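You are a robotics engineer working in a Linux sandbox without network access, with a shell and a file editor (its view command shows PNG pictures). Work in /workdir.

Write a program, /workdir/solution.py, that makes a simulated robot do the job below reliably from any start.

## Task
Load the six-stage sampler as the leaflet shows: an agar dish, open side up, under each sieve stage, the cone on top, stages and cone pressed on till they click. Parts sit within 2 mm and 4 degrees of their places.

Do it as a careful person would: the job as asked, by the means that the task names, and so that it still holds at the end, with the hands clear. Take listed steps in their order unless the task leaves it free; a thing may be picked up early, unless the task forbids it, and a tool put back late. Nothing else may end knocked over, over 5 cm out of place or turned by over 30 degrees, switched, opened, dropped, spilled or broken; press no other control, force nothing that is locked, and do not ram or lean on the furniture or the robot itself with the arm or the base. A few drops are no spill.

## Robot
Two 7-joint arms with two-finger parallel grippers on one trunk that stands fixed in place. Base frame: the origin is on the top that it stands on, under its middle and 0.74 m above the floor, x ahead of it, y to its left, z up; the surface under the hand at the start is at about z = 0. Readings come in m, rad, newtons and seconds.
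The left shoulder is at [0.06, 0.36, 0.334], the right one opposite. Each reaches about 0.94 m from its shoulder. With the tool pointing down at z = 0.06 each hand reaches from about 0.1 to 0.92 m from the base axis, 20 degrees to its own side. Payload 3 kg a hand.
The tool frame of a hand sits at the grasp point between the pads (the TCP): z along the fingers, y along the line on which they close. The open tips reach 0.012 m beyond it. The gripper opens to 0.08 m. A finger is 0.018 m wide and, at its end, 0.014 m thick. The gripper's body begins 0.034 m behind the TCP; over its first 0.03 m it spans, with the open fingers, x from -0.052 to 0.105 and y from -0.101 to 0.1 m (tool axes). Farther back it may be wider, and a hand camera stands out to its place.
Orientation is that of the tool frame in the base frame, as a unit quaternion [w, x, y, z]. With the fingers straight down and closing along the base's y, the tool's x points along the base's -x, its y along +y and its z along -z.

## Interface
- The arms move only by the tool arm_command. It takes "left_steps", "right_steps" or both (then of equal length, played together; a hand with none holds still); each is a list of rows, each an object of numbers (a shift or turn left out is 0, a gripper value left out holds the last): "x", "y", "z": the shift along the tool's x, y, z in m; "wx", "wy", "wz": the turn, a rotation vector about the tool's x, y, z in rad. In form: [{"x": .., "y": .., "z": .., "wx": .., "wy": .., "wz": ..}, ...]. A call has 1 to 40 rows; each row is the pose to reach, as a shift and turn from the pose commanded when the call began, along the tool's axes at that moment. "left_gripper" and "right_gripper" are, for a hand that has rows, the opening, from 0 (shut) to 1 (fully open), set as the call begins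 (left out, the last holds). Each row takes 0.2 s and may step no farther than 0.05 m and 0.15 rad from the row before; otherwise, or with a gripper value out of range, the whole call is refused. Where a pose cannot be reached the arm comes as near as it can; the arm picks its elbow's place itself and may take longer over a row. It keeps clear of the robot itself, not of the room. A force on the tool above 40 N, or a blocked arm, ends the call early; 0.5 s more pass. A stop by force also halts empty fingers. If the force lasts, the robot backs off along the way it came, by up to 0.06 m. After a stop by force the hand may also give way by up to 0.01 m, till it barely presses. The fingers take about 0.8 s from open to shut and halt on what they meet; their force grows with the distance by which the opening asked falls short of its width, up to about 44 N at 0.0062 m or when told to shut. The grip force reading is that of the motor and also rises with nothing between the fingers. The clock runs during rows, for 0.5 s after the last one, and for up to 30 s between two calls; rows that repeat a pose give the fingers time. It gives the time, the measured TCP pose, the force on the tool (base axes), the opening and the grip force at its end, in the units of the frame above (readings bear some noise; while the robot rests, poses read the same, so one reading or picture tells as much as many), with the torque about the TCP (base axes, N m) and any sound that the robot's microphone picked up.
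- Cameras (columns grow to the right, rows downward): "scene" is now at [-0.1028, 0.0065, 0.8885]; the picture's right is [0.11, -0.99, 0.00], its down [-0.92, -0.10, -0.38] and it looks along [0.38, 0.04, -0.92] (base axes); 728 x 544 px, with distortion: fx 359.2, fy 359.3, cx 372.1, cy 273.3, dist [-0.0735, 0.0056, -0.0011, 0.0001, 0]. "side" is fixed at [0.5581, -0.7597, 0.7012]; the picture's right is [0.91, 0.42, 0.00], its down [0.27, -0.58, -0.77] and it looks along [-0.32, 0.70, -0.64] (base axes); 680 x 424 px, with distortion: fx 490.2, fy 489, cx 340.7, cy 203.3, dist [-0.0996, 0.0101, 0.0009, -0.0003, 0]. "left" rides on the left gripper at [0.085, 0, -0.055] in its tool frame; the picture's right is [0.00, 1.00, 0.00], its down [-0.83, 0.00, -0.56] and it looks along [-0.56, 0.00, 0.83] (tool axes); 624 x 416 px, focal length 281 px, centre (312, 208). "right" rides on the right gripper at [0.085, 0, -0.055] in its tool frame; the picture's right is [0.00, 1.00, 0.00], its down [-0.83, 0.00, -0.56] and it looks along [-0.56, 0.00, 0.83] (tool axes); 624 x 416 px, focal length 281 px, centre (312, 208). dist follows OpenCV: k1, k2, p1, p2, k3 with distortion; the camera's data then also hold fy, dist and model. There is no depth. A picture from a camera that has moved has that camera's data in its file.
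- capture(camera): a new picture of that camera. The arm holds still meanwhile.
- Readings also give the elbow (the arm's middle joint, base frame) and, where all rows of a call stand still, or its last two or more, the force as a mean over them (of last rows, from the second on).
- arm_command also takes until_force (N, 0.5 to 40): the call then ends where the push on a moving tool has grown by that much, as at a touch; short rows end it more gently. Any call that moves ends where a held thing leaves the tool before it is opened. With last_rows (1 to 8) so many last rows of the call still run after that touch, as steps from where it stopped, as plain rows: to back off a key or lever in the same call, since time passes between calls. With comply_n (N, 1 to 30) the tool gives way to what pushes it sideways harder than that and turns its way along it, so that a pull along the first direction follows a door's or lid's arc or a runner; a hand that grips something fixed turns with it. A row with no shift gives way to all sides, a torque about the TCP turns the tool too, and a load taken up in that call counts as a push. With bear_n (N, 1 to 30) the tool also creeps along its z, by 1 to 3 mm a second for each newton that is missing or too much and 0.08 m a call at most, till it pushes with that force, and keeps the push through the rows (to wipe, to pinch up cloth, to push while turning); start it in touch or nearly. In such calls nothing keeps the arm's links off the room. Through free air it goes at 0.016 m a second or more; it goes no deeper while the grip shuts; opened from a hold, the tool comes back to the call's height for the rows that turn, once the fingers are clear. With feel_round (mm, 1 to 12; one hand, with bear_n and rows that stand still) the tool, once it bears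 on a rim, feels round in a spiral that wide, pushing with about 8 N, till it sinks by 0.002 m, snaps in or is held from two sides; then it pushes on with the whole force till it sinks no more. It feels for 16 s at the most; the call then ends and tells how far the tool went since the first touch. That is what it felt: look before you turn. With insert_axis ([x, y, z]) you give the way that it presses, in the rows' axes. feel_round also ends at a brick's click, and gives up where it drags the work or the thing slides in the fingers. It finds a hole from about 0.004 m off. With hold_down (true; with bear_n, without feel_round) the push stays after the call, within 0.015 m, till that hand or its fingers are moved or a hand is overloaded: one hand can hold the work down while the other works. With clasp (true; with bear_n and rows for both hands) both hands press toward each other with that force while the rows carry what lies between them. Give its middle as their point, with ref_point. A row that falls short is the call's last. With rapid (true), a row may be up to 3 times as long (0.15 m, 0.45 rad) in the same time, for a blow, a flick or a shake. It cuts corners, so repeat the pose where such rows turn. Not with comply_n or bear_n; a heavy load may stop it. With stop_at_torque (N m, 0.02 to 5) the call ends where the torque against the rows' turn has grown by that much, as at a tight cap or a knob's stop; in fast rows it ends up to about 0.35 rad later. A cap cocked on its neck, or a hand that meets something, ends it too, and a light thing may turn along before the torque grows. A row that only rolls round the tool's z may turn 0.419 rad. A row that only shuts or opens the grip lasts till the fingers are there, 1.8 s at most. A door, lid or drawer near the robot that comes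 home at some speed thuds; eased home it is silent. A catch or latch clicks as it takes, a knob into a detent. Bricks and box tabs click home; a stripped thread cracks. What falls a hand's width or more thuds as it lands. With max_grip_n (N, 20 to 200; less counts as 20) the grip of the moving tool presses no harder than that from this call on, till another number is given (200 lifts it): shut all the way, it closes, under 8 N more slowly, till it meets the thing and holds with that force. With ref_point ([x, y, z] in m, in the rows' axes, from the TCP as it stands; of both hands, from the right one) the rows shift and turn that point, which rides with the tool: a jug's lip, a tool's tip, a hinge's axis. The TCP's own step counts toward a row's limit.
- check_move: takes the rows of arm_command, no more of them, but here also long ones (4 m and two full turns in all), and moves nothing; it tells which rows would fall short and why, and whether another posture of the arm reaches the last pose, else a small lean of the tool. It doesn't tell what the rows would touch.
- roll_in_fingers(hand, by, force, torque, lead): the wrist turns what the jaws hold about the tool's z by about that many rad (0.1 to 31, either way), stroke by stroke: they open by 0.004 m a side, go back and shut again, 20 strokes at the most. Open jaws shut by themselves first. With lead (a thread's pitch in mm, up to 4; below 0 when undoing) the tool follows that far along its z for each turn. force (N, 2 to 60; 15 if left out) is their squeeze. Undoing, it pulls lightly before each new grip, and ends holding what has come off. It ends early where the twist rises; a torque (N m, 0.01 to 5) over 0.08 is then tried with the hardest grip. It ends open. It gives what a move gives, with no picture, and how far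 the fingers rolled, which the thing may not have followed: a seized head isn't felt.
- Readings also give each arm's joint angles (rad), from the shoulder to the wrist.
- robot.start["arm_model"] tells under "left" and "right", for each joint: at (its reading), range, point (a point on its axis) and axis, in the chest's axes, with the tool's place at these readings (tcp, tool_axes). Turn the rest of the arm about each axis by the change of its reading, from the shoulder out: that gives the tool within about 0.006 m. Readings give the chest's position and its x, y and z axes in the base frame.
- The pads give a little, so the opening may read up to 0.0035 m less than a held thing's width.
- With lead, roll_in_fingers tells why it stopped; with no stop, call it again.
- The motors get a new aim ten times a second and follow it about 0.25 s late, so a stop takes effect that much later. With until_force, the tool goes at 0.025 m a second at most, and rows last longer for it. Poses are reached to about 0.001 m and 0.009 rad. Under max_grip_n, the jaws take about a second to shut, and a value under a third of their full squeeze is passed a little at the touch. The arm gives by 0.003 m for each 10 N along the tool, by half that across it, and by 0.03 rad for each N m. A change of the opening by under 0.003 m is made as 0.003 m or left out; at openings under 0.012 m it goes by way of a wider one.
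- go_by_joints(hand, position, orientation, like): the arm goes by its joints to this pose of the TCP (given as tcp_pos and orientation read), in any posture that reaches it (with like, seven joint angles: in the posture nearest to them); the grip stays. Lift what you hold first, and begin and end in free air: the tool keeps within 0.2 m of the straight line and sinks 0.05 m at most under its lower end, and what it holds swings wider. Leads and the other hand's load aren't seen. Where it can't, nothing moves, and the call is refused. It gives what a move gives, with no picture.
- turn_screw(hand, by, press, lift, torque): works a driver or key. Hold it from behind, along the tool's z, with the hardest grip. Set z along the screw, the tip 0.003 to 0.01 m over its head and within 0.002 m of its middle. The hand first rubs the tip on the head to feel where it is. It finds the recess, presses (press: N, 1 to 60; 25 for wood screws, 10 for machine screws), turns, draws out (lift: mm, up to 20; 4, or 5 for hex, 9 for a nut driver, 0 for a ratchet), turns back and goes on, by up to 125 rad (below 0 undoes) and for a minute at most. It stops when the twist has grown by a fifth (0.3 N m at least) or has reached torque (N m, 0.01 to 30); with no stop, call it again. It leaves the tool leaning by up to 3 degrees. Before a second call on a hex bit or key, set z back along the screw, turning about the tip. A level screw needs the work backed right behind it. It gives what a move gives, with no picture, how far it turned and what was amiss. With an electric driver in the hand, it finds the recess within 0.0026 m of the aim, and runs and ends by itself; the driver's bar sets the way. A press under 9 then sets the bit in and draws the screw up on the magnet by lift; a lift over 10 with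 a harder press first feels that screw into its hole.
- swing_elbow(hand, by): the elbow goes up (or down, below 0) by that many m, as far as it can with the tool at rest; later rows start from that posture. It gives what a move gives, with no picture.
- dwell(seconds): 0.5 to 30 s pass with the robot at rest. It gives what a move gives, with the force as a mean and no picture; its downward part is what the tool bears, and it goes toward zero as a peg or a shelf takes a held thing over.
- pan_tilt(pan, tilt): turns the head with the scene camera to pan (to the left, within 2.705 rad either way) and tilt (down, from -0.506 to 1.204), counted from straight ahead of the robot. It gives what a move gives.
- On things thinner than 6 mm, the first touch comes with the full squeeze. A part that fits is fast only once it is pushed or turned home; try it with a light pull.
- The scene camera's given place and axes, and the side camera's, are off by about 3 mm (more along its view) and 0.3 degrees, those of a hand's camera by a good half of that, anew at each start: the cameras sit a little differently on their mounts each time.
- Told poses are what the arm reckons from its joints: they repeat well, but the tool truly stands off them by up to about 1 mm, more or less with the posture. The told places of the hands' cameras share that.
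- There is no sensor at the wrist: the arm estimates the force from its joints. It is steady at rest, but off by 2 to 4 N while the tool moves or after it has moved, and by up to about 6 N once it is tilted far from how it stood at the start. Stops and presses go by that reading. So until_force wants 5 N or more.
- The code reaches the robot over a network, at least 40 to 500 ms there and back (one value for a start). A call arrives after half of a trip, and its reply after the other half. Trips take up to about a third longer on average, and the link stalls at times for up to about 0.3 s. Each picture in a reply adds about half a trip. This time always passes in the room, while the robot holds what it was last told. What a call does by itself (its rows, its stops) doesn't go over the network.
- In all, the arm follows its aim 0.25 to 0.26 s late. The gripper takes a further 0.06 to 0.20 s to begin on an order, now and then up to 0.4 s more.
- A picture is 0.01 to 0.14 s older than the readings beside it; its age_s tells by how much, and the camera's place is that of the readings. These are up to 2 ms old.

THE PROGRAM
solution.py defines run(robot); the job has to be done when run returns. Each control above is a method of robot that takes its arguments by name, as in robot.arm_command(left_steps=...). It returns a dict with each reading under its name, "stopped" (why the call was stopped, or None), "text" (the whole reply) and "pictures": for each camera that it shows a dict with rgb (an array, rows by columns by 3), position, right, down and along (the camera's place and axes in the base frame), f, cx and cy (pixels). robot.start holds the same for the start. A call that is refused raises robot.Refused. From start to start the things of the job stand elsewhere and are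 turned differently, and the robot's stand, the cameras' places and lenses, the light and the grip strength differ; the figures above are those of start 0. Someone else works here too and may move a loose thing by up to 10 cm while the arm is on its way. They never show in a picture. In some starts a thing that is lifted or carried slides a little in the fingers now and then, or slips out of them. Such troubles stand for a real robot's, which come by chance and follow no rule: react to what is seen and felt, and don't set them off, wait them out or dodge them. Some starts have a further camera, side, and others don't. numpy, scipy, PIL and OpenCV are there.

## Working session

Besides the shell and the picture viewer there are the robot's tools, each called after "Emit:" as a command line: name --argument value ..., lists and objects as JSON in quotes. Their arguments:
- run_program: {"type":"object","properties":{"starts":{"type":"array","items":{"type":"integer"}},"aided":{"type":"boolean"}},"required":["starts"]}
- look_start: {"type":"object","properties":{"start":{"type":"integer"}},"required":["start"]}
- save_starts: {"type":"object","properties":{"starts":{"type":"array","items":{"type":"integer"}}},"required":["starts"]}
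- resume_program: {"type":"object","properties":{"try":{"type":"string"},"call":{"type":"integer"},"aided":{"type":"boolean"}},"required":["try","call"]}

Start 0 reads:
time_s: 0.0
left_tcp_pos: [0.526, 0.2632, 0.3397]
left_orientation: [0.0, -0.001, 1.0, 0.0]
left_wrist_force: [0.0, 0.0, 0.0]
left_torque: [0.0, 0.0, 0.0]
left_opening: 0.08
left_grip_force: 0.1
left_joint angles: [0.131, -0.22, 0.072, 2.295, 0.017, 1.065, 0.192]
left_elbow: [0.0711, 0.353, 0.6602]
right_tcp_pos: [0.5589, -0.1373, 0.2867]
right_orientation: [0.0, 0.0, 1.0, 0.0]
right_wrist_force: [0.0, 0.0, 0.0]
right_torque: [0.0, 0.0, 0.0]
right_opening: 0.08
right_grip_force: 0.1
right_joint angles: [0.335, 0.044, 0.086, 2.138, -0.005, 0.96, 0.424]
right_elbow: [0.1479, -0.3221, 0.6461]
chest position: [-0.0001, 0.0002, 0.334]
chest axes: [[1.0, 0.0003, 0.0], [-0.0003, 1.0, 0.0], [0.0, 0.0, 1.0]]
head pan, tilt: [0.112, 1.178]
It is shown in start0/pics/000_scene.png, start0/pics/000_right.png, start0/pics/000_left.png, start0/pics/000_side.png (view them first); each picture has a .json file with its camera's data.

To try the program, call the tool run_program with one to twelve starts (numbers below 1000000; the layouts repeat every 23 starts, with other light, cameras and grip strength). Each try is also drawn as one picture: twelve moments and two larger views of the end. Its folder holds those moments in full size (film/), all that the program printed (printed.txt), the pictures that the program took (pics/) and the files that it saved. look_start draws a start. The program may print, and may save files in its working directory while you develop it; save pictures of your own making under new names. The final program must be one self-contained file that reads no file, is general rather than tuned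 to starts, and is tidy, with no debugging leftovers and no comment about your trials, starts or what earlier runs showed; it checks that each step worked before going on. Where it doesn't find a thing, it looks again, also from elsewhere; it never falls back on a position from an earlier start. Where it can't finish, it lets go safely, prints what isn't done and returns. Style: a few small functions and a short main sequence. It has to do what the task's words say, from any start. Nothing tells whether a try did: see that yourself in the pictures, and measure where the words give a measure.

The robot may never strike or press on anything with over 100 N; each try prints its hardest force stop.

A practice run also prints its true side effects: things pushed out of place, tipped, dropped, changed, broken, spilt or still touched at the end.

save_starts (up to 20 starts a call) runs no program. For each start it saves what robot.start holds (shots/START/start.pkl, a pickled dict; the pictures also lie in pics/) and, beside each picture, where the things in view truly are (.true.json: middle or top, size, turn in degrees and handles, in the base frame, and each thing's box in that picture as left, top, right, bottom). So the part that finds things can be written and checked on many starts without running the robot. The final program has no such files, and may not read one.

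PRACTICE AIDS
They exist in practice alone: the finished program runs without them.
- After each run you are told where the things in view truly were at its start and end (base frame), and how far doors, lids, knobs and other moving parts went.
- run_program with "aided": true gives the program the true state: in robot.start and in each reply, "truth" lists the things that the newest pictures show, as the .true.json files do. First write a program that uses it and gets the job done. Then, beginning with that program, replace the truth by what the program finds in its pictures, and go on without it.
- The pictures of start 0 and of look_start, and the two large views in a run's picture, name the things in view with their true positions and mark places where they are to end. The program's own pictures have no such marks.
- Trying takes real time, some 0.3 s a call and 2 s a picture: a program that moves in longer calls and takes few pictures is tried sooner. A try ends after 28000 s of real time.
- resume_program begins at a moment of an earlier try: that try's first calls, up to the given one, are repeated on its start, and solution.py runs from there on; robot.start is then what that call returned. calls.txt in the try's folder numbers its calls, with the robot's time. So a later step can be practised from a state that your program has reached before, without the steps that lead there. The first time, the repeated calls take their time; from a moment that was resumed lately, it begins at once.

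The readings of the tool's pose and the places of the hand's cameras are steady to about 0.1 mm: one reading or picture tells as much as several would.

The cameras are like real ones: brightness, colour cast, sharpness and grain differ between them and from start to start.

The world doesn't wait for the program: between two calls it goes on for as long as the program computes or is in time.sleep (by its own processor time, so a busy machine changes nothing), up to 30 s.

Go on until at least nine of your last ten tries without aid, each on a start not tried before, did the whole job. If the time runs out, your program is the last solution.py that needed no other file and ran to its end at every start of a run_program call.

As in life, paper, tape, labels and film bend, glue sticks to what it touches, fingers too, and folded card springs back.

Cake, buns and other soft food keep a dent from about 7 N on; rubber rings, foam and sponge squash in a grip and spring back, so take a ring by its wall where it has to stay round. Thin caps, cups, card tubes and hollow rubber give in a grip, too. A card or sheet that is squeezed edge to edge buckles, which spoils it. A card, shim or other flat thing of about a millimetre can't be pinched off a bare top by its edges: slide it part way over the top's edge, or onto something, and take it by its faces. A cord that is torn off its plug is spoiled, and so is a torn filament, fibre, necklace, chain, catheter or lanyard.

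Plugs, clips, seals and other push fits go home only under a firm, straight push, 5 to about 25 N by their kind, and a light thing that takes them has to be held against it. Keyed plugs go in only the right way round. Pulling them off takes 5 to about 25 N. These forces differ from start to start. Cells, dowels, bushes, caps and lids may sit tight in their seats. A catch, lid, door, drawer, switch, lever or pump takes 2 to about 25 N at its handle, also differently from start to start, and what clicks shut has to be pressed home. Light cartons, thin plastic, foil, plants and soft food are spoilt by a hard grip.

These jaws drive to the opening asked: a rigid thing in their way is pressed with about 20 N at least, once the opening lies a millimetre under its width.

```bash
cd /workdir; ls -laR . | head -50; cat start0/pics/*.json; nproc; free -g; python3 -c "import cv2, scipy, numpy; print(cv2.__version__, scipy.__version__, numpy.__version__)"
```

```text
.:
total 16
drwxr-xr-x  4 agent agent 4096 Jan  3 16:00 .
drwxr-xr-x 22 root  root  4096 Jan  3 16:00 ..
drwxr-xr-x  2 agent agent 4096 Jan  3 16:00 pics
drwxr-xr-x  3 agent agent 4096 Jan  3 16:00 start0

./pics:
total 8
drwxr-xr-x 2 agent agent 4096 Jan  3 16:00 .
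drwxr-xr-x 4 agent agent 4096 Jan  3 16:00 ..

./start0:
total 12
drwxr-xr-x 3 agent agent 4096 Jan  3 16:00 .
drwxr-xr-x 4 agent agent 4096 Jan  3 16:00 ..
drwxr-xr-x 2 agent agent 4096 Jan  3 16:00 pics

./start0/pics:
total 1680
drwxr-xr-x 2 agent agent   4096 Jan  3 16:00 .
drwxr-xr-x 3 agent agent   4096 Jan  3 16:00 ..
-rw-r--r-- 1 agent agent    195 Jan  1  1970 000_left.json
-rw-r--r-- 1 agent agent 306949 Jan  1  1970 000_left.png
-rw-r--r-- 1 agent agent    195 Jan  1  1970 000_right.json
-rw-r--r-- 1 agent agent 348798 Jan  1  1970 000_right.png
-rw-r--r-- 1 agent agent    278 Jan  1  1970 000_scene.json
-rw-r--r-- 1 agent agent 582486 Jan  1  1970 000_scene.png
-rw-r--r-- 1 agent agent    276 Jan  1  1970 000_side.json
-rw-r--r-- 1 agent agent 446638 Jan  1  1970 000_side.png
{"position": [0.4406, 0.2631, 0.3943], "right": [-0.0026, 1.0, 0.0009], "down": [0.8268, 0.0016, 0.5625], "along": [0.5625, 0.0022, -0.8268], "f": 281.1, "cx": 312.0, "cy": 208.0, "age_s": 0.018}{"position": [0.4733, -0.1367, 0.3408], "right": [-0.0018, 1.0, 0.0016], "down": [0.8267, 0.0006, 0.5628], "along": [0.5628, 0.0024, -0.8267], "f": 281.1, "cx": 312.0, "cy": 208.0, "age_s": 0.03}{"position": [-0.1028, 0.0065, 0.8885], "right": [0.1125, -0.9937, 0.0], "down": [-0.9177, -0.1039, -0.3835], "along": [0.3811, 0.0431, -0.9235], "f": 359.2, "cx": 372.1, "cy": 273.3, "fy": 359.3, "dist": [-0.0735, 0.0056, -0.0011, 0.0001, 0], "model": "radial", "age_s": 0.025}{"position": [0.5581, -0.7597, 0.7012], "right": [0.9092, 0.4163, 0.0], "down": [0.2671, -0.5833, -0.7671], "along": [-0.3194, 0.6975, -0.6415], "f": 490.2, "cx": 340.7, "cy": 203.3, "fy": 489.0, "dist": [-0.0996, 0.0101, 0.0009, -0.0003, 0], "model": "radial", "age_s": 0.05}2
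               total        used        free      shared  buff/cache   available
Mem:               3           0           3           0           0           3
Swap:              0           0           0
4.12.0 1.16.1 2.3.5
```

View /workdir/start0/pics/000_scene.png

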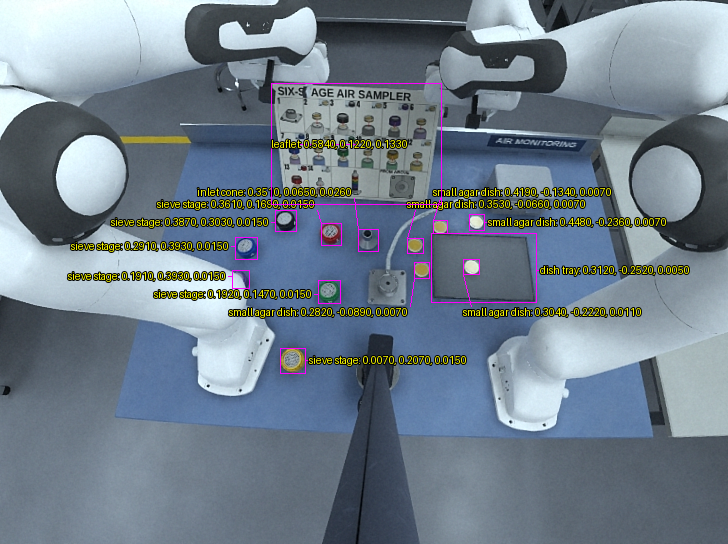

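View /workdir/start0/pics/000_right.png

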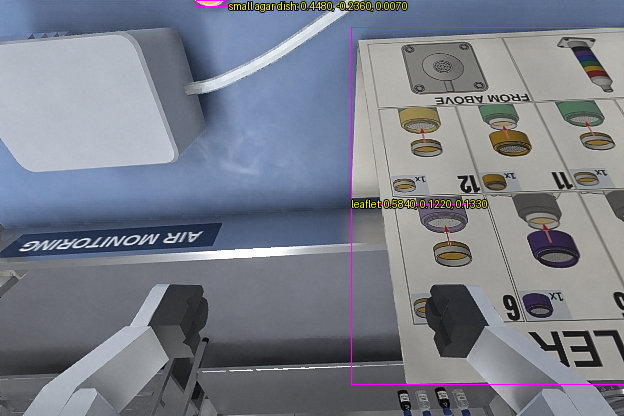

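View /workdir/start0/pics/000_left.png

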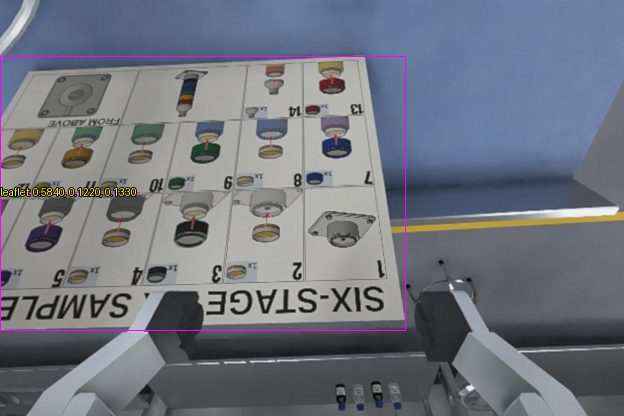

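View /workdir/start0/pics/000_side.png

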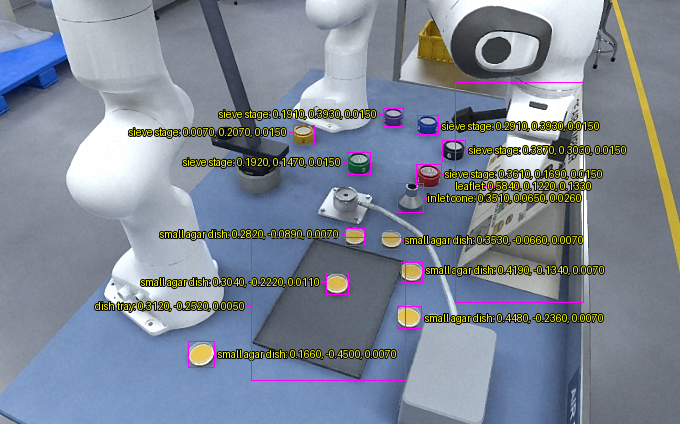

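Emit:
save_starts --starts '[0,1,2,3,4,5,6,7,8,9,10,11]'

```text
shots/0: start.pkl, pics/000_scene.true.json, pics/000_right.true.json, pics/000_left.true.json, pics/000_side.true.json
shots/1: start.pkl, pics/000_scene.true.json, pics/000_right.true.json, pics/000_left.true.json, pics/000_side.true.json
shots/2: start.pkl, pics/000_scene.true.json, pics/000_right.true.json, pics/000_left.true.json, pics/000_side.true.json
shots/3: start.pkl, pics/000_scene.true.json, pics/000_right.true.json, pics/000_left.true.json, pics/000_side.true.json
shots/4: start.pkl, pics/000_scene.true.json, pics/000_right.true.json, pics/000_left.true.json, pics/000_side.true.json
shots/5: start.pkl, pics/000_scene.true.json, pics/000_right.true.json, pics/000_left.true.json, pics/000_side.true.json
shots/6: start.pkl, pics/000_scene.true.json, pics/000_right.true.json, pics/000_left.true.json, pics/000_side.true.json
shots/7: start.pkl, pics/000_scene.true.json, pics/000_right.true.json, pics/000_left.true.json, pics/000_side.true.json
shots/8: start.pkl, pics/000_scene.true.json, pics/000_right.true.json, pics/000_left.true.json, pics/000_side.true.json
shots/9: start.pkl, pics/000_scene.true.json, pics/000_right.true.json, pics/000_left.true.json, pics/000_side.true.json
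shots/10: start.pkl, pics/000_scene.true.json, pics/000_right.true.json, pics/000_left.true.json, pics/000_side.true.json
shots/11: start.pkl, pics/000_scene.true.json, pics/000_right.true.json, pics/000_left.true.json, pics/000_side.true.json
```

Emit:
save_starts --starts '[12,13,14,15,16,17,18,19,20,21,22]'

```text
shots/12: start.pkl, pics/000_scene.true.json, pics/000_right.true.json, pics/000_left.true.json, pics/000_side.true.json
shots/13: start.pkl, pics/000_scene.true.json, pics/000_right.true.json, pics/000_left.true.json, pics/000_side.true.json
shots/14: start.pkl, pics/000_scene.true.json, pics/000_right.true.json, pics/000_left.true.json, pics/000_side.true.json
shots/15: start.pkl, pics/000_scene.true.json, pics/000_right.true.json, pics/000_left.true.json, pics/000_side.true.json
shots/16: start.pkl, pics/000_scene.true.json, pics/000_right.true.json, pics/000_left.true.json, pics/000_side.true.json
shots/17: start.pkl, pics/000_scene.true.json, pics/000_right.true.json, pics/000_left.true.json, pics/000_side.true.json
shots/18: start.pkl, pics/000_scene.true.json, pics/000_right.true.json, pics/000_left.true.json, pics/000_side.true.json
shots/19: start.pkl, pics/000_scene.true.json, pics/000_right.true.json, pics/000_left.true.json, pics/000_side.true.json
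shots/20: start.pkl, pics/000_scene.true.json, pics/000_right.true.json, pics/000_left.true.json, pics/000_side.true.json
shots/21: start.pkl, pics/000_scene.true.json, pics/000_right.true.json, pics/000_left.true.json, pics/000_side.true.json
shots/22: start.pkl, pics/000_scene.true.json, pics/000_right.true.json, pics/000_left.true.json, pics/000_side.true.json
```

```bash
cd /workdir; ls shots/0 shots/0/pics; cat shots/0/pics/000_scene.true.json; echo; python3 -c "
import pickle, numpy as np
d=pickle.load(open('shots/0/start.pkl','rb'))
for k,v in d.items():
    if k=='pictures':
        for c,p in v.items(): print(c,{a:(b if a!='rgb' else b.shape) for a,b in p.items()})
    else: print(k,v)
"
```

```text
shots/0:
pics
start.pkl

shots/0/pics:
000_left.json
000_left.png
000_left.true.json
000_right.json
000_right.png
000_right.true.json
000_scene.json
000_scene.png
000_scene.true.json
000_side.json
000_side.png
000_side.true.json
{"time_s": 0.0, "things": [{"name": "small agar dish", "centre": [0.448, -0.236, 0.007], "size": [0.04, 0.04, 0.014], "yaw": 49.0, "tilt": 0, "foot_top_z": [0.0, 0.014], "box": [469, 214, 484, 230]}, {"name": "small agar dish", "centre": [0.304, -0.222, 0.011], "size": [0.04, 0.04, 0.014], "yaw": 42.0, "tilt": 0, "foot_top_z": [0.004, 0.018], "box": [463, 259, 479, 274]}, {"name": "small agar dish", "centre": [0.353, -0.066, 0.007], "size": [0.04, 0.04, 0.014], "yaw": 83.0, "tilt": 0, "foot_top_z": [0.0, 0.014], "box": [407, 238, 423, 253]}, {"name": "small agar dish", "centre": [0.282, -0.089, 0.007], "size": [0.04, 0.04, 0.014], "yaw": 124.0, "tilt": 0, "foot_top_z": [0.0, 0.014], "box": [414, 262, 429, 278]}, {"name": "small agar dish", "centre": [0.419, -0.134, 0.007], "size": [0.04, 0.04, 0.014], "yaw": 15.0, "tilt": 0, "foot_top_z": [0.0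, 0.014], "box": [433, 220, 447, 233]}, {"name": "small agar dish", "centre": [0.166, -0.45, 0.007], "size": [0.04, 0.04, 0.014], "yaw": -10.0, "tilt": 0, "foot_top_z": [0.0, 0.014]}, {"name": "sieve stage", "centre": [0.387, 0.303, 0.015], "size": [0.055, 0.055, 0.03], "yaw": -7.0, "tilt": 0, "foot_top_z": [0.0, 0.03], "box": [275, 210, 296, 231]}, {"name": "sieve stage", "centre": [0.191, 0.393, 0.015], "size": [0.055, 0.055, 0.03], "yaw": -44.0, "tilt": 0, "foot_top_z": [0.0, 0.03], "box": [232, 270, 249, 288]}, {"name": "sieve stage", "centre": [0.291, 0.393, 0.015], "size": [0.055, 0.055, 0.03], "yaw": -162.0, "tilt": 0, "foot_top_z": [0.0, 0.03], "box": [235, 237, 257, 259]}, {"name": "sieve stage", "centre": [0.192, 0.147, 0.015], "size": [0.055, 0.055, 0.03], "yaw": -74.0, "tilt": 0, "foot_top_z": [0.0, 0.03], "box": [318, 280, 340, 303]}, {"name": "sieve stage", "centre": [0.007, 0.207, 0.015], "size": [0.055, 0.055, 0.03], "yaw": 27.0, "tilt": 0, "foot_top_z": [0.0, 0.03], "box": [280, 348, 305, 373]}, {"name": "sieve stage", "centre": [0.361, 0.169, 0.015], "size": [0.055, 0.055, 0.03], "yaw": -158.0, "tilt": 0, "foot_top_z": [0.0, 0.03], "box": [321, 223, 341, 245]}, {"name": "inlet cone", "centre": [0.351, 0.065, 0.026], "size": [0.055, 0.055, 0.052], "yaw": -91.0, "tilt": 0, "foot_top_z": [0.0, 0.052], "box": [358, 229, 378, 251]}, {"name": "leaflet", "centre": [0.584, 0.122, 0.133], "size": [0.42, 0.193, 0.265], "yaw": -88.0, "tilt": 0, "foot_top_z": [0.0, 0.265], "box": [271, 83, 441, 204]}, {"name": "dish tray", "centre": [0.312, -0.252, 0.005], "size": [0.27, 0.19, 0.009], "yaw": -86.0, "tilt": 0, "foot_top_z": [0.0, 0.009], "box": [431, 233, 536, 302]}]}
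stopped None
text time_s: 0.0
left_tcp_pos: [0.526, 0.2632, 0.3397]
left_orientation: [0.0, -0.001, 1.0, 0.0]
left_wrist_force: [0.0, 0.0, 0.0]
left_torque: [0.0, 0.0, 0.0]
left_opening: 0.08
left_grip_force: 0.1
left_joint angles: [0.131, -0.22, 0.072, 2.295, 0.017, 1.065, 0.192]
left_elbow: [0.0711, 0.353, 0.6602]
right_tcp_pos: [0.5589, -0.1373, 0.2867]
right_orientation: [0.0, 0.0, 1.0, 0.0]
right_wrist_force: [0.0, 0.0, 0.0]
right_torque: [0.0, 0.0, 0.0]
right_opening: 0.08
right_grip_force: 0.1
right_joint angles: [0.335, 0.044, 0.086, 2.138, -0.005, 0.96, 0.424]
right_elbow: [0.1479, -0.3221, 0.6461]
chest position: [-0.0001, 0.0002, 0.334]
chest axes: [[1.0, 0.0003, 0.0], [-0.0003, 1.0, 0.0], [0.0, 0.0, 1.0]]
head pan, tilt: [0.112, 1.178]
time_s 0.0
left_tcp_pos [0.526, 0.2632, 0.3397]
left_orientation [0.0, -0.001, 1.0, 0.0]
left_wrist_force [0.0, 0.0, 0.0]
left_torque [0.0, 0.0, 0.0]
left_opening 0.08
left_grip_force 0.1
left_joint angles [0.131, -0.22, 0.072, 2.295, 0.017, 1.065, 0.192]
left_elbow [0.0711, 0.353, 0.6602]
right_tcp_pos [0.5589, -0.1373, 0.2867]
right_orientation [0.0, 0.0, 1.0, 0.0]
right_wrist_force [0.0, 0.0, 0.0]
right_torque [0.0, 0.0, 0.0]
right_opening 0.08
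right_grip_force 0.1
right_joint angles [0.335, 0.044, 0.086, 2.138, -0.005, 0.96, 0.424]
right_elbow [0.1479, -0.3221, 0.6461]
chest position [-0.0001, 0.0002, 0.334]
chest axes [[1.0, 0.0003, 0.0], [-0.0003, 1.0, 0.0], [0.0, 0.0, 1.0]]
head pan, tilt [0.112, 1.178]
scene {'position': array([-0.1028,  0.0065,  0.8885]), 'right': array([ 0.1125, -0.9937,  0.    ]), 'down': array([-0.9177, -0.1039, -0.3835]), 'along': array([ 0.3811,  0.0431, -0.9235]), 'f': 359.2, 'cx': 372.1, 'cy': 273.3, 'fy': 359.3, 'dist': array([-0.0735,  0.0056, -0.0011,  0.0001,  0.    ]), 'model': 'radial', 'age_s': 0.025, 'rgb': (544, 728, 3)}
right {'position': array([ 0.4733, -0.1367,  0.3408]), 'right': array([-0.0018,  1.    ,  0.0016]), 'down': array([8.267e-01, 6.000e-04, 5.628e-01]), 'along': array([ 0.5628,  0.0024, -0.8267]), 'f': 281.1, 'cx': 312.0, 'cy': 208.0, 'age_s': 0.03, 'rgb': (416, 624, 3)}
left {'position': array([0.4406, 0.2631, 0.3943]), 'right': array([-2.6e-03,  1.0e+00,  9.0e-04]), 'down': array([0.8268, 0.0016, 0.5625]), 'along': array([ 0.5625,  0.0022, -0.8268]), 'f': 281.1, 'cx': 312.0, 'cy': 208.0, 'age_s': 0.018, 'rgb': (416, 624, 3)}
side {'position': array([ 0.5581, -0.7597,  0.7012]), 'right': array([0.9092, 0.4163, 0.    ]), 'down': array([ 0.2671, -0.5833, -0.7671]), 'along': array([-0.3194,  0.6975, -0.6415]), 'f': 490.2, 'cx': 340.7, 'cy': 203.3, 'fy': 489.0, 'dist': array([-0.0996,  0.0101,  0.0009, -0.0003,  0.    ]), 'model': 'radial', 'age_s': 0.05, 'rgb': (424, 680, 3)}
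arm_model {'left': {'at': [0.1302, -0.21921, 0.07121, 2.29493, 0.01815, 1.06517, 0.19199], 'range': [[-2.86234, 2.86234], [-1.72788, 1.72788], [-2.86234, 2.86234], [0.10472, 3.03687], [-2.86234, 2.86234], [-0.57596, 3.12414], [-3.64774, 2.07694]], 'point': [[0.06, 0.36, 0.0], [0.06, 0.36, 0.0], [-0.0081, 0.3689, 0.3085], [0.0708, 0.3527, 0.3264], [0.4395, 0.2798, 0.2126], [0.4395, 0.2798, 0.2126], [0.526, 0.2631, 0.1056]], 'axis': [[0.0, 0.0, -1.0], [0.1298, 0.9915, 0.0], [0.2156, -0.0282, -0.9761], [0.1983, 0.98, 0.0155], [-0.859, 0.1662, 0.4843], [0.1897, 0.9818, -0.0004], [0.0, 0.0004, 1.0]], 'slides': [False, False, False, False, False, False, False], 'tcp': [0.526, 0.263, 0.0056], 'tool_axes': [[-1.0, -0.001, 0.0], [-0.001, 1.0, -0.0004], [0.0, -0.0004, -1.0]]}, 'right': {'at': [0.33528, 0.04416, 0.0857, 2.13716, -0.00471, 0.96011, 0.42342], 'range': [[-2.86234, 2.86234], [-1.72788, 1.72788], [-2.86234, 2.86234], [0.10472, 3.03687], [-2.86234, 2.86234], [-0.57596, 3.12414], [-3.64774, 2.07694]], 'point': [[0.06, -0.36, 0.0], [0.06, -0.36, 0.0], [0.0732, -0.3554, 0.3157], [0.1484, -0.3217, 0.3121], [0.4785, -0.1733, 0.1596], [0.4785, -0.1733, 0.1596], [0.5588, -0.1372, 0.0526]], 'axis': [[0.0, 0.0, 1.0], [-0.329, 0.9443, 0.0], [0.0417, 0.0145, 0.999], [-0.4085, 0.9127, 0.0038], [0.747, 0.3367, -0.5732], [-0.411, 0.9116, -0.0001], [0.0003, 0.0, -1.0]], 'slides': [False, False, False, False, False, False, False], 'tcp': [0.5588, -0.1372, -0.0474], 'tool_axes': [[-1.0, -0.0002, -0.0003], [-0.0002, 1.0, 0.0], [0.0003, 0.0, -1.0]]}}
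```

```bash
cd /workdir; mkdir -p v; cat > mont.py <<'E'
import sys, cv2, numpy as np, pickle
def mont(ims, cols, scale=1.0):
    h=max(i.shape[0] for i in ims); w=max(i.shape[1] for i in ims)
    rows=(len(ims)+cols-1)//cols
    M=np.zeros((rows*h,cols*w,3),np.uint8)
    for k,i in enumerate(ims):
        M[(k//cols)*h:(k//cols)*h+i.shape[0],(k%cols)*w:(k%cols)*w+i.shape[1]]=i
    if scale!=1: M=cv2.resize(M,None,fx=scale,fy=scale,interpolation=cv2.INTER_CUBIC if scale>1 else cv2.INTER_AREA)
    return M
def load(s): return pickle.load(open(f'/workdir/shots/{s}/start.pkl','rb'))
E
python3 -c "
from mont import *
for g in range(4):
    ims=[]
    for s in range(g*6,min(23,g*6+6)):
        d=load(s); im=d['pictures']['scene']['rgb'][:,:,::-1].copy()
        cv2.putText(im,str(s),(10,30),0,1,(0,0,255),2); ims.append(im)
        print(s,list(d['pictures']),im.shape,d['pictures']['left']['rgb'].shape,d['pictures']['left']['f'],d['pictures']['scene']['position'],d['pictures']['scene']['f'],d['left_tcp_pos'],d['right_tcp_pos'],d['chest position'],d['head pan, tilt'])
    cv2.imwrite(f'v/scene{g}.png',mont(ims,3))
"
python3 -c "
import json,glob
for s in range(23):
    t=json.load(open(f'shots/{s}/pics/000_scene.true.json'))['things']
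    print(s)
    for n in sorted(set(x['name'] for x in t)):
        print('   ',n,[ (x['centre'],x['tilt']) if x['tilt'] else x['centre'] for x in t if x['name']==n], set(tuple(x['size']) for x in t if x['name']==n), [x['yaw'] for x in t if x['name']==n] if n in ('leaflet','dish tray') else '')
"
```

```text
0 ['scene', 'right', 'left', 'side'] (544, 728, 3) (416, 624, 3) 281.1 [-0.1028  0.0065  0.8885] 359.2 [0.526, 0.2632, 0.3397] [0.5589, -0.1373, 0.2867] [-0.0001, 0.0002, 0.334] [0.112, 1.178]
1 ['scene', 'right', 'left', 'side'] (544, 728, 3) (416, 624, 3) 281.1 [-0.102   0.0124  0.8886] 338.4 [0.5385, 0.3739, 0.3417] [0.5467, -0.1034, 0.3393] [0.0001, -0.0001, 0.3342] [0.211, 1.159]
2 ['scene', 'right', 'left', 'side'] (544, 728, 3) (416, 624, 3) 281.1 [-0.0965  0.0207  0.8967] 359.2 [0.4449, 0.5032, 0.3135] [0.6944, -0.3598, 0.2407] [0.0002, -0.0, 0.3339] [0.314, 1.045]
3 ['scene', 'right', 'left', 'side'] (544, 728, 3) (416, 624, 3) 281.1 [-0.0959  0.0037  0.8941] 424.1 [0.478, 0.3269, 0.2802] [0.6506, -0.2179, 0.3447] [-0.0001, 0.0002, 0.3339] [0.058, 1.086]
4 ['scene', 'right', 'left', 'side'] (544, 728, 3) (416, 624, 3) 281.1 [-0.1033  0.0154  0.8894] 365.8 [0.4667, 0.4832, 0.3112] [0.4843, 0.0313, 0.3115] [0.0001, -0.0001, 0.3339] [0.265, 1.161]
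5 ['scene', 'right', 'left', 'side'] (544, 728, 3) (416, 624, 3) 281.1 [-0.0959  0.0381  0.9058] 344.7 [0.4531, 0.4958, 0.3319] [0.5404, 0.0507, 0.3552] [0.0001, 0.0001, 0.3339] [0.536, 0.916]
6 ['scene', 'right', 'left', 'side'] (544, 728, 3) (416, 624, 3) 281.1 [-0.0986  0.0143  0.8931] 363.9 [0.4205, 0.5251, 0.3091] [0.5966, 0.0488, 0.3307] [-0.0, -0.0001, 0.3338] [0.23, 1.1]
7 ['scene', 'right', 'left', 'side'] (544, 728, 3) (416, 624, 3) 281.1 [-0.0993  0.0133  0.8923] 430.1 [0.5128, 0.3891, 0.2573] [0.628, -0.0439, 0.3384] [0.0, 0.0002, 0.334] [0.215, 1.114]
8 ['scene', 'right', 'left', 'side'] (544, 728, 3) (416, 624, 3) 281.1 [-9.350e-02 -1.000e-04  8.964e-01] 340.7 [0.4738, 0.4759, 0.2977] [0.4855, 0.0017, 0.2966] [-0.0, -0.0, 0.3339] [-0.002, 1.049]
9 ['scene', 'right', 'left', 'side'] (544, 728, 3) (416, 624, 3) 281.1 [-0.0988 -0.0019  0.8915] 420.2 [0.5106, 0.3581, 0.2594] [0.6754, -0.1039, 0.3251] [0.0, -0.0001, 0.3339] [-0.031, 1.127]
10 ['scene', 'right', 'left', 'side'] (544, 728, 3) (416, 624, 3) 281.1 [-0.0993  0.0187  0.8935] 429.4 [0.4196, 0.4808, 0.3599] [0.6556, -0.0266, 0.34] [-0.0001, 0.0, 0.334] [0.298, 1.094]
11 ['scene', 'right', 'left', 'side'] (544, 728, 3) (416, 624, 3) 281.1 [-0.1004  0.0077  0.8905] 401.2 [0.4507, 0.4954, 0.3595] [0.5924, 0.0138, 0.2904] [0.0, 0.0, 0.3341] [0.129, 1.143]
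12 ['scene', 'right', 'left', 'side'] (544, 728, 3) (416, 624, 3) 281.1 [-0.0965  0.0055  0.8937] 408.3 [0.4894, 0.4108, 0.3062] [0.6425, -0.1752, 0.2768] [-0.0001, 0.0, 0.3341] [0.087, 1.091]
13 ['scene', 'right', 'left', 'side'] (544, 728, 3) (416, 624, 3) 281.1 [-0.1005  0.0163  0.892 ] 376.7 [0.4215, 0.4881, 0.3606] [0.5832, 0.0343, 0.2837] [0.0, 0.0001, 0.3339] [0.265, 1.119]
14 ['scene', 'right', 'left', 'side'] (544, 728, 3) (416, 624, 3) 281.1 [-0.1017  0.0126  0.8901] 391.6 [0.4886, 0.4969, 0.36] [0.6944, -0.3599, 0.2405] [-0.0, -0.0, 0.3337] [0.211, 1.148]
15 ['scene', 'right', 'left', 'side'] (544, 728, 3) (416, 624, 3) 281.1 [-0.0997  0.0089  0.8912] 423.1 [0.4279, 0.4776, 0.3402] [0.6885, -0.043, 0.2981] [-0.0002, 0.0, 0.334] [0.147, 1.131]
16 ['scene', 'right', 'left', 'side'] (544, 728, 3) (416, 624, 3) 281.1 [-0.0977  0.0214  0.8957] 331.5 [0.4572, 0.4831, 0.3603] [0.4832, 0.0418, 0.3487] [-0.0002, -0.0, 0.3339] [0.332, 1.059]
17 ['scene', 'right', 'left', 'side'] (544, 728, 3) (416, 624, 3) 281.1 [-0.1075  0.0302  0.8909] 352.5 [0.3413, 0.4996, 0.2864] [0.6415, 0.0614, 0.2645] [-0.0001, 0.0002, 0.3339] [0.522, 1.136]
18 ['scene', 'right', 'left', 'side'] (544, 728, 3) (416, 624, 3) 281.1 [-9.820e-02 -7.000e-04  8.919e-01] 347.9 [0.4733, 0.477, 0.2939] [0.5941, 0.0163, 0.2516] [-0.0001, -0.0, 0.334] [-0.01, 1.121]
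19 ['scene', 'right', 'left', 'side'] (544, 728, 3) (416, 624, 3) 281.1 [-0.1019  0.0046  0.889 ] 425.6 [0.6017, 0.2625, 0.253] [0.6622, -0.1984, 0.3548] [0.0, 0.0001, 0.334] [0.077, 1.168]
20 ['scene', 'right', 'left', 'side'] (544, 728, 3) (416, 624, 3) 281.1 [-0.1034  0.0295  0.8938] 426.5 [0.4617, 0.4847, 0.3604] [0.4823, 0.052, 0.3433] [-0.0001, 0.0002, 0.3338] [0.48, 1.089]
21 ['scene', 'right', 'left', 'side'] (544, 728, 3) (416, 624, 3) 281.1 [-0.1041  0.0192  0.8896] 382.7 [0.3494, 0.4761, 0.3501] [0.481, 0.062, 0.256] [0.0, 0.0001, 0.3341] [0.33, 1.157]
22 ['scene', 'right', 'left', 'side'] (544, 728, 3) (416, 624, 3) 281.1 [-0.1038  0.0035  0.8875] 374.8 [0.5055, 0.4424, 0.2558] [0.4839, -0.0329, 0.2611] [-0.0002, 0.0001, 0.3341] [0.061, 1.194]
0
    dish tray [[0.312, -0.252, 0.005]] {(0.27, 0.19, 0.009)} [-86.0]
    inlet cone [[0.351, 0.065, 0.026]] {(0.055, 0.055, 0.052)} 
    leaflet [[0.584, 0.122, 0.133]] {(0.42, 0.193, 0.265)} [-88.0]
    sieve stage [[0.387, 0.303, 0.015], [0.191, 0.393, 0.015], [0.291, 0.393, 0.015], [0.192, 0.147, 0.015], [0.007, 0.207, 0.015], [0.361, 0.169, 0.015]] {(0.055, 0.055, 0.03)} 
    small agar dish [[0.448, -0.236, 0.007], [0.304, -0.222, 0.011], [0.353, -0.066, 0.007], [0.282, -0.089, 0.007], [0.419, -0.134, 0.007], [0.166, -0.45, 0.007]] {(0.04, 0.04, 0.014)} 
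1
    dish tray [[0.294, -0.256, 0.005]] {(0.27, 0.19, 0.009)} [-95.0]
    inlet cone [[0.392, 0.222, 0.026]] {(0.055, 0.055, 0.052)} 
    leaflet [[0.597, 0.178, 0.133]] {(0.42, 0.193, 0.265)} [-91.0]
    sieve stage [[0.435, 0.358, 0.015], [0.14, 0.113, 0.015], [0.265, 0.188, 0.015], [0.359, 0.043, 0.015], [0.302, 0.332, 0.015]] {(0.055, 0.055, 0.03)} 
    small agar dish [[0.359, -0.075, 0.007], [0.429, -0.252, 0.007], [0.534, -0.135, 0.007], [0.322, -0.277, 0.011], [0.278, -0.163, 0.011], [0.107, -0.164, 0.007]] {(0.04, 0.04, 0.014)} 
2
    inlet cone [[0.428, 0.314, 0.026]] {(0.055, 0.055, 0.052)} 
    leaflet [[0.588, 0.346, 0.133]] {(0.42, 0.193, 0.265)} [-82.0]
    sieve stage [[0.259, 0.453, 0.015], [0.128, 0.249, 0.015], [0.222, 0.574, 0.015], [0.376, 0.442, 0.015], [0.34, 0.576, 0.015], [0.213, 0.363, 0.015]] {(0.055, 0.055, 0.03)} 
    small agar dish [[0.101, 0.149, 0.007], [0.386, -0.173, 0.011], [0.308, -0.028, 0.011], [0.316, 0.288, 0.007], [0.424, 0.199, 0.007], [0.125, 0.073, 0.007]] {(0.04, 0.04, 0.014)} 
3
    inlet cone [[0.512, 0.045, 0.026]] {(0.055, 0.055, 0.052)} 
    leaflet [[0.672, 0.071, 0.133]] {(0.42, 0.193, 0.265)} [-92.0]
    sieve stage [[0.399, 0.361, 0.015], [0.216, 0.141, 0.015], [0.207, 0.287, 0.015], [0.426, 0.224, 0.015], [0.432, 0.082, 0.015], [0.303, 0.227, 0.015]] {(0.055, 0.055, 0.03)} 
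    small agar dish [[0.328, -0.077, 0.007], [0.513, -0.245, 0.007], [0.186, -0.107, 0.007], [0.399, -0.262, 0.011], [0.482, -0.136, 0.007], [0.325, -0.315, 0.011]] {(0.04, 0.04, 0.014)} 
4
    dish tray [[0.404, -0.272, 0.005]] {(0.27, 0.19, 0.009)} [-103.0]
    inlet cone [[0.41, 0.272, 0.026]] {(0.055, 0.055, 0.052)} 
    leaflet [[0.638, 0.245, 0.133]] {(0.42, 0.193, 0.265)} [-88.0]
    sieve stage [[0.447, 0.43, 0.015], [0.202, 0.047, 0.015], [0.197, 0.282, 0.015], [0.322, 0.423, 0.015], [0.315, 0.237, 0.015], [0.261, 0.137, 0.015]] {(0.055, 0.055, 0.03)} 
    small agar dish [[0.344, 0.149, 0.007], [0.391, -0.258, 0.011], [0.122, -0.227, 0.007], [0.414, 0.081, 0.007], [0.472, -0.256, 0.011], [0.371, -0.075, 0.007]] {(0.04, 0.04, 0.014)} 
5
    dish tray [[0.35, -0.111, 0.005]] {(0.27, 0.19, 0.009)} [-98.0]
    inlet cone [[0.497, 0.287, 0.026]] {(0.055, 0.055, 0.052)} 
    leaflet [[0.669, 0.293, 0.133]] {(0.42, 0.193, 0.265)} [-92.0]
    sieve stage [[0.44, 0.406, 0.015], [0.416, 0.09, 0.015], [0.474, 0.569, 0.015], [0.245, 0.619, 0.015], [0.338, 0.509, 0.015], [0.257, 0.405, 0.015]] {(0.055, 0.055, 0.03)} 
    small agar dish [[0.278, 0.319, 0.007], [0.383, -0.008, 0.011], [0.189, 0.07, 0.007], [0.515, 0.044, 0.007], [0.621, -0.028, 0.007], [0.505, -0.033, 0.007]] {(0.04, 0.04, 0.014)} 
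6
    inlet cone [[0.474, 0.177, 0.026]] {(0.055, 0.055, 0.052)} 
    leaflet [[0.65, 0.236, 0.133]] {(0.42, 0.193, 0.265)} [-92.0]
    sieve stage [[0.249, 0.525, 0.015], [0.157, 0.261, 0.015], [0.467, 0.408, 0.015], [0.279, 0.244, 0.015], [0.357, 0.519, 0.015], [0.172, 0.156, 0.015]] {(0.055, 0.055, 0.03)} 
    small agar dish [[0.371, 0.016, 0.007], [0.335, -0.22, 0.011], [0.242, -0.131, 0.011], [0.431, -0.152, 0.007], [0.157, 0.012, 0.007], [0.445, -0.263, 0.007]] {(0.04, 0.04, 0.014)} 
7
    dish tray [[0.368, -0.175, 0.005]] {(0.27, 0.19, 0.009)} [-101.0]
    inlet cone [[0.442, 0.078, 0.026]] {(0.055, 0.055, 0.052)} 
    leaflet [[0.7, 0.207, 0.133]] {(0.42, 0.193, 0.265)} [-100.0]
    sieve stage [[0.483, 0.506, 0.015], [0.457, 0.414, 0.015], [0.376, 0.188, 0.015], [0.543, 0.395, 0.015], [0.467, 0.222, 0.015], [0.532, 0.302, 0.015]] {(0.055, 0.055, 0.03)} 
    small agar dish [[0.142, -0.128, 0.007], [0.248, -0.058, 0.007], [0.153, -0.217, 0.007], [0.304, -0.149, 0.011], [0.316, -0.253, 0.011], [0.416, -0.285, 0.011]] {(0.04, 0.04, 0.014)} 
8
    dish tray [[0.337, -0.209, 0.005]] {(0.27, 0.19, 0.009)} [-96.0]
    inlet cone [[0.465, 0.367, 0.026]] {(0.055, 0.055, 0.052)} 
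    leaflet [[0.664, 0.119, 0.133]] {(0.42, 0.193, 0.265)} [-99.0]
    sieve stage [[0.259, 0.353, 0.015], [0.516, 0.27, 0.015], [0.355, 0.389, 0.015], [0.328, 0.257, 0.015], [0.491, 0.115, 0.015], [0.394, 0.132, 0.015]] {(0.055, 0.055, 0.03)} 
    small agar dish [[0.286, -0.17, 0.011], [0.246, -0.019, 0.007], [0.41, -0.048, 0.007], [0.498, 0.045, 0.007], [0.33, -0.404, 0.007], [0.479, -0.186, 0.007]] {(0.04, 0.04, 0.014)} 
9
    inlet cone [[0.166, 0.206, 0.026]] {(0.055, 0.055, 0.052)} 
    leaflet [[0.633, 0.143, 0.133]] {(0.42, 0.193, 0.265)} [-90.0]
    sieve stage [[0.428, 0.314, 0.015], [0.328, 0.346, 0.015], [0.506, 0.414, 0.015], [0.215, 0.308, 0.015], [0.397, 0.233, 0.015], [0.367, 0.094, 0.015]] {(0.055, 0.055, 0.03)} 
    small agar dish [[0.271, -0.418, 0.007], [0.478, 0.092, 0.007], [0.467, -0.063, 0.007], [0.189, -0.169, 0.007], [0.293, -0.212, 0.011], [0.148, -0.27, 0.007]] {(0.04, 0.04, 0.014)} 
10
    inlet cone [[0.355, 0.075, 0.026]] {(0.055, 0.055, 0.052)} 
    leaflet [[0.603, 0.324, 0.133]] {(0.42, 0.193, 0.265)} [-92.0]
    sieve stage [[0.39, 0.307, 0.015], [0.174, 0.234, 0.015], [0.44, 0.566, 0.015], [0.1, 0.553, 0.015], [0.451, 0.427, 0.015], [0.319, 0.417, 0.015]] {(0.055, 0.055, 0.03)} 
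    small agar dish [[0.257, -0.121, 0.011], [0.439, 0.177, 0.007], [0.361, -0.345, 0.007], [0.243, -0.201, 0.011], [0.44, -0.18, 0.007], [0.458, -0.096, 0.007]] {(0.04, 0.04, 0.014)} 
11
    dish tray [[0.361, -0.18, 0.005]] {(0.27, 0.19, 0.009)} [-93.0]
    inlet cone [[0.234, 0.341, 0.026]] {(0.055, 0.055, 0.052)} 
    leaflet [[0.649, 0.168, 0.133]] {(0.42, 0.193, 0.265)} [-86.0]
    sieve stage [[0.468, 0.308, 0.015], [0.37, 0.176, 0.015], [0.379, 0.288, 0.015], [0.47, 0.183, 0.015], [0.201, 0.219, 0.015], [0.183, 0.1, 0.015]] {(0.055, 0.055, 0.03)} 
    small agar dish [[0.403, 0.012, 0.007], [0.117, 0.001, 0.007], [0.499, -0.185, 0.007], [0.331, -0.14, 0.011], [0.379, -0.243, 0.011], [0.417, -0.366, 0.007]] {(0.04, 0.04, 0.014)} 
12
    dish tray [[0.367, -0.248, 0.005]] {(0.27, 0.19, 0.009)} [-91.0]
    inlet cone [[0.44, 0.127, 0.026]] {(0.055, 0.055, 0.052)} 
    leaflet [[0.672, 0.133, 0.133]] {(0.42, 0.193, 0.265)} [-89.0]
    sieve stage [[0.269, 0.459, 0.015], [0.355, 0.161, 0.015], [0.404, 0.406, 0.015], [0.487, 0.292, 0.015], [0.183, 0.266, 0.015], [0.421, 0.045, 0.015]] {(0.055, 0.055, 0.03)} 
    small agar dish [[0.495, -0.326, 0.007], [0.422, -0.043, 0.007], [0.246, -0.159, 0.007], [0.235, -0.097, 0.007], [0.517, -0.2, 0.007], [0.301, -0.464, 0.007]] {(0.04, 0.04, 0.014)} 
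13
    dish tray [[0.356, -0.079, 0.005]] {(0.27, 0.19, 0.009)} [-97.0]
    inlet cone [[0.535, -0.07, 0.026]] {(0.055, 0.055, 0.052)} 
    leaflet [[0.676, 0.37, 0.133]] {(0.42, 0.193, 0.265)} [-91.0]
    sieve stage [[0.481, 0.287, 0.015], [0.49, 0.468, 0.015], [0.201, 0.279, 0.015], [0.275, 0.362, 0.015], [0.152, 0.526, 0.015], [0.222, 0.178, 0.015]] {(0.055, 0.055, 0.03)} 
    small agar dish [[0.149, 0.03, 0.007], [0.476, -0.139, 0.007], [0.339, -0.31, 0.007], [0.239, 0.031, 0.007], [0.325, -0.081, 0.011], [0.154, -0.17, 0.007]] {(0.04, 0.04, 0.014)} 
14
    inlet cone [[0.463, 0.267, 0.026]] {(0.055, 0.055, 0.052)} 
    leaflet [[0.634, 0.359, 0.133]] {(0.42, 0.193, 0.265)} [-91.0]
    sieve stage [[0.417, 0.372, 0.015], [0.324, 0.405, 0.015], [0.406, 0.583, 0.015], [0.439, 0.456, 0.015], [0.172, 0.298, 0.015], [0.232, 0.573, 0.015]] {(0.055, 0.055, 0.03)} 
    small agar dish [[0.329, -0.265, 0.007], [0.411, -0.283, 0.007], [0.149, 0.053, 0.007], [0.373, 0.085, 0.007], [0.488, -0.053, 0.007], [0.111, -0.198, 0.007]] {(0.04, 0.04, 0.014)} 
15
    inlet cone [[0.119, 0.135, 0.026]] {(0.055, 0.055, 0.052)} 
    leaflet [[0.602, 0.277, 0.133]] {(0.42, 0.193, 0.265)} [-85.0]
    sieve stage [[0.359, 0.36, 0.015], [0.19, 0.014, 0.015], [0.232, 0.323, 0.015], [0.32, 0.223, 0.015], [0.294, 0.447, 0.015], [0.35, 0.051, 0.015]] {(0.055, 0.055, 0.03)} 
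    small agar dish [[0.193, -0.19, 0.007], [0.502, -0.055, 0.007], [0.577, 0.005, 0.007], [0.4, -0.037, 0.011], [0.396, -0.323, 0.007], [0.486, -0.213, 0.007]] {(0.04, 0.04, 0.014)} 
16
    dish tray [[0.333, -0.053, 0.005]] {(0.27, 0.19, 0.009)} [-96.0]
    inlet cone [[0.439, 0.242, 0.026]] {(0.055, 0.055, 0.052)} 
    leaflet [[0.641, 0.397, 0.133]] {(0.42, 0.193, 0.265)} [-92.0]
    sieve stage [[0.443, 0.564, 0.015], [0.171, 0.259, 0.015], [0.151, 0.553, 0.015], [0.343, 0.514, 0.015], [0.309, 0.332, 0.015], [0.456, 0.349, 0.015]] {(0.055, 0.055, 0.03)} 
    small agar dish [[0.136, -0.058, 0.007], [0.188, 0.148, 0.007], [0.347, 0.132, 0.007], [0.449, -0.141, 0.007], [0.569, 0.097, 0.007], [0.172, 0.06, 0.007]] {(0.04, 0.04, 0.014)} 
17
    dish tray [[0.355, -0.072, 0.005]] {(0.27, 0.19, 0.009)} [-88.0]
    inlet cone [[0.398, 0.123, 0.026]] {(0.055, 0.055, 0.052)} 
    leaflet [[0.593, 0.369, 0.133]] {(0.42, 0.193, 0.265)} [-90.0]
    sieve stage [[0.162, 0.588, 0.015], [0.382, 0.318, 0.015], [0.318, 0.599, 0.015], [0.3, 0.479, 0.015], [0.171, 0.281, 0.015], [0.333, 0.395, 0.015]] {(0.055, 0.055, 0.03)} 
    small agar dish [[0.397, -0.149, 0.011], [0.202, -0.088, 0.007], [0.476, -0.12, 0.007], [0.409, 0.244, 0.007], [0.136, 0.052, 0.007], [0.291, -0.107, 0.011]] {(0.04, 0.04, 0.014)} 
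18
    dish tray [[0.312, -0.203, 0.005]] {(0.27, 0.19, 0.009)} [-87.0]
    inlet cone [[0.363, 0.21, 0.026]] {(0.055, 0.055, 0.052)} 
    leaflet [[0.634, 0.232, 0.133]] {(0.42, 0.193, 0.265)} [-88.0]
    sieve stage [[0.103, 0.207, 0.015], [0.258, 0.19, 0.015], [0.372, 0.44, 0.015], [0.328, 0.334, 0.015], [0.158, 0.063, 0.015], [0.42, 0.304, 0.015]] {(0.055, 0.055, 0.03)} 
    small agar dish [[0.427, 0.097, 0.007], [0.247, -0.097, 0.011], [0.337, -0.438, 0.007], [0.6, -0.047, 0.007], [0.282, -0.257, 0.011], [0.446, -0.042, 0.007]] {(0.04, 0.04, 0.014)} 
19
    inlet cone [[0.086, 0.196, 0.026]] {(0.055, 0.055, 0.052)} 
    leaflet [[0.602, 0.121, 0.133]] {(0.42, 0.193, 0.265)} [-93.0]
    sieve stage [[0.425, 0.386, 0.015], [0.441, 0.155, 0.015], [0.333, 0.226, 0.015], [0.293, 0.096, 0.015], [0.145, 0.061, 0.015], [0.243, 0.289, 0.015]] {(0.055, 0.055, 0.03)} 
    small agar dish [[0.285, -0.272, 0.011], [0.351, -0.19, 0.011], [0.329, -0.38, 0.011], [0.476, -0.189, 0.007], [0.455, 0.017, 0.007], [0.142, -0.156, 0.007]] {(0.04, 0.04, 0.014)} 
20
    dish tray [[0.333, -0.052, 0.005]] {(0.27, 0.19, 0.009)} [-95.0]
    inlet cone [[0.352, 0.309, 0.026]] {(0.055, 0.055, 0.052)} 
    leaflet [[0.654, 0.304, 0.133]] {(0.42, 0.193, 0.265)} [-94.0]
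    sieve stage [[0.405, 0.435, 0.015], [0.364, 0.537, 0.015], [0.501, 0.523, 0.015], [0.196, 0.66, 0.015], [0.202, 0.506, 0.015], [0.39, 0.139, 0.015]] {(0.055, 0.055, 0.03)} 
    small agar dish [[0.165, 0.161, 0.007], [0.322, 0.007, 0.011], [0.477, -0.05, 0.007], [0.155, 0.03, 0.007], [0.309, -0.155, 0.011], [0.241, 0.126, 0.007]] {(0.04, 0.04, 0.014)} 
21
    dish tray [[0.388, -0.119, 0.005]] {(0.27, 0.19, 0.009)} [-84.0]
    inlet cone [[0.454, 0.302, 0.026]] {(0.055, 0.055, 0.052)} 
    leaflet [[0.629, 0.331, 0.133]] {(0.42, 0.193, 0.265)} [-80.0]
    sieve stage [[0.354, 0.284, 0.015], [0.452, 0.191, 0.015], [0.33, 0.448, 0.015], [0.256, 0.398, 0.015], [0.252, 0.6, 0.015], [0.262, 0.263, 0.015]] {(0.055, 0.055, 0.03)} 
    small agar dish [[0.43, -0.005, 0.011], [0.127, -0.188, 0.007], [0.411, -0.105, 0.011], [0.504, 0.029, 0.007], [0.107, 0.015, 0.007], [0.463, -0.216, 0.011]] {(0.04, 0.04, 0.014)} 
22
    dish tray [[0.268, -0.23, 0.005]] {(0.27, 0.19, 0.009)} [-87.0]
    inlet cone [[0.06, 0.224, 0.026]] {(0.055, 0.055, 0.052)} 
    leaflet [[0.544, 0.188, 0.133]] {(0.42, 0.193, 0.265)} [-84.0]
    sieve stage [[0.283, 0.115, 0.015], [0.215, 0.376, 0.015], [0.327, 0.203, 0.015], [0.37, 0.299, 0.015], [0.089, 0.119, 0.015], [0.22, 0.288, 0.015]] {(0.055, 0.055, 0.03)} 
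    small agar dish [[0.311, -0.048, 0.007], [0.25, -0.433, 0.007], [0.503, -0.081, 0.007], [0.377, 0.078, 0.007], [0.06, -0.084, 0.007], [0.312, -0.159, 0.011]] {(0.04, 0.04, 0.014)} 
```

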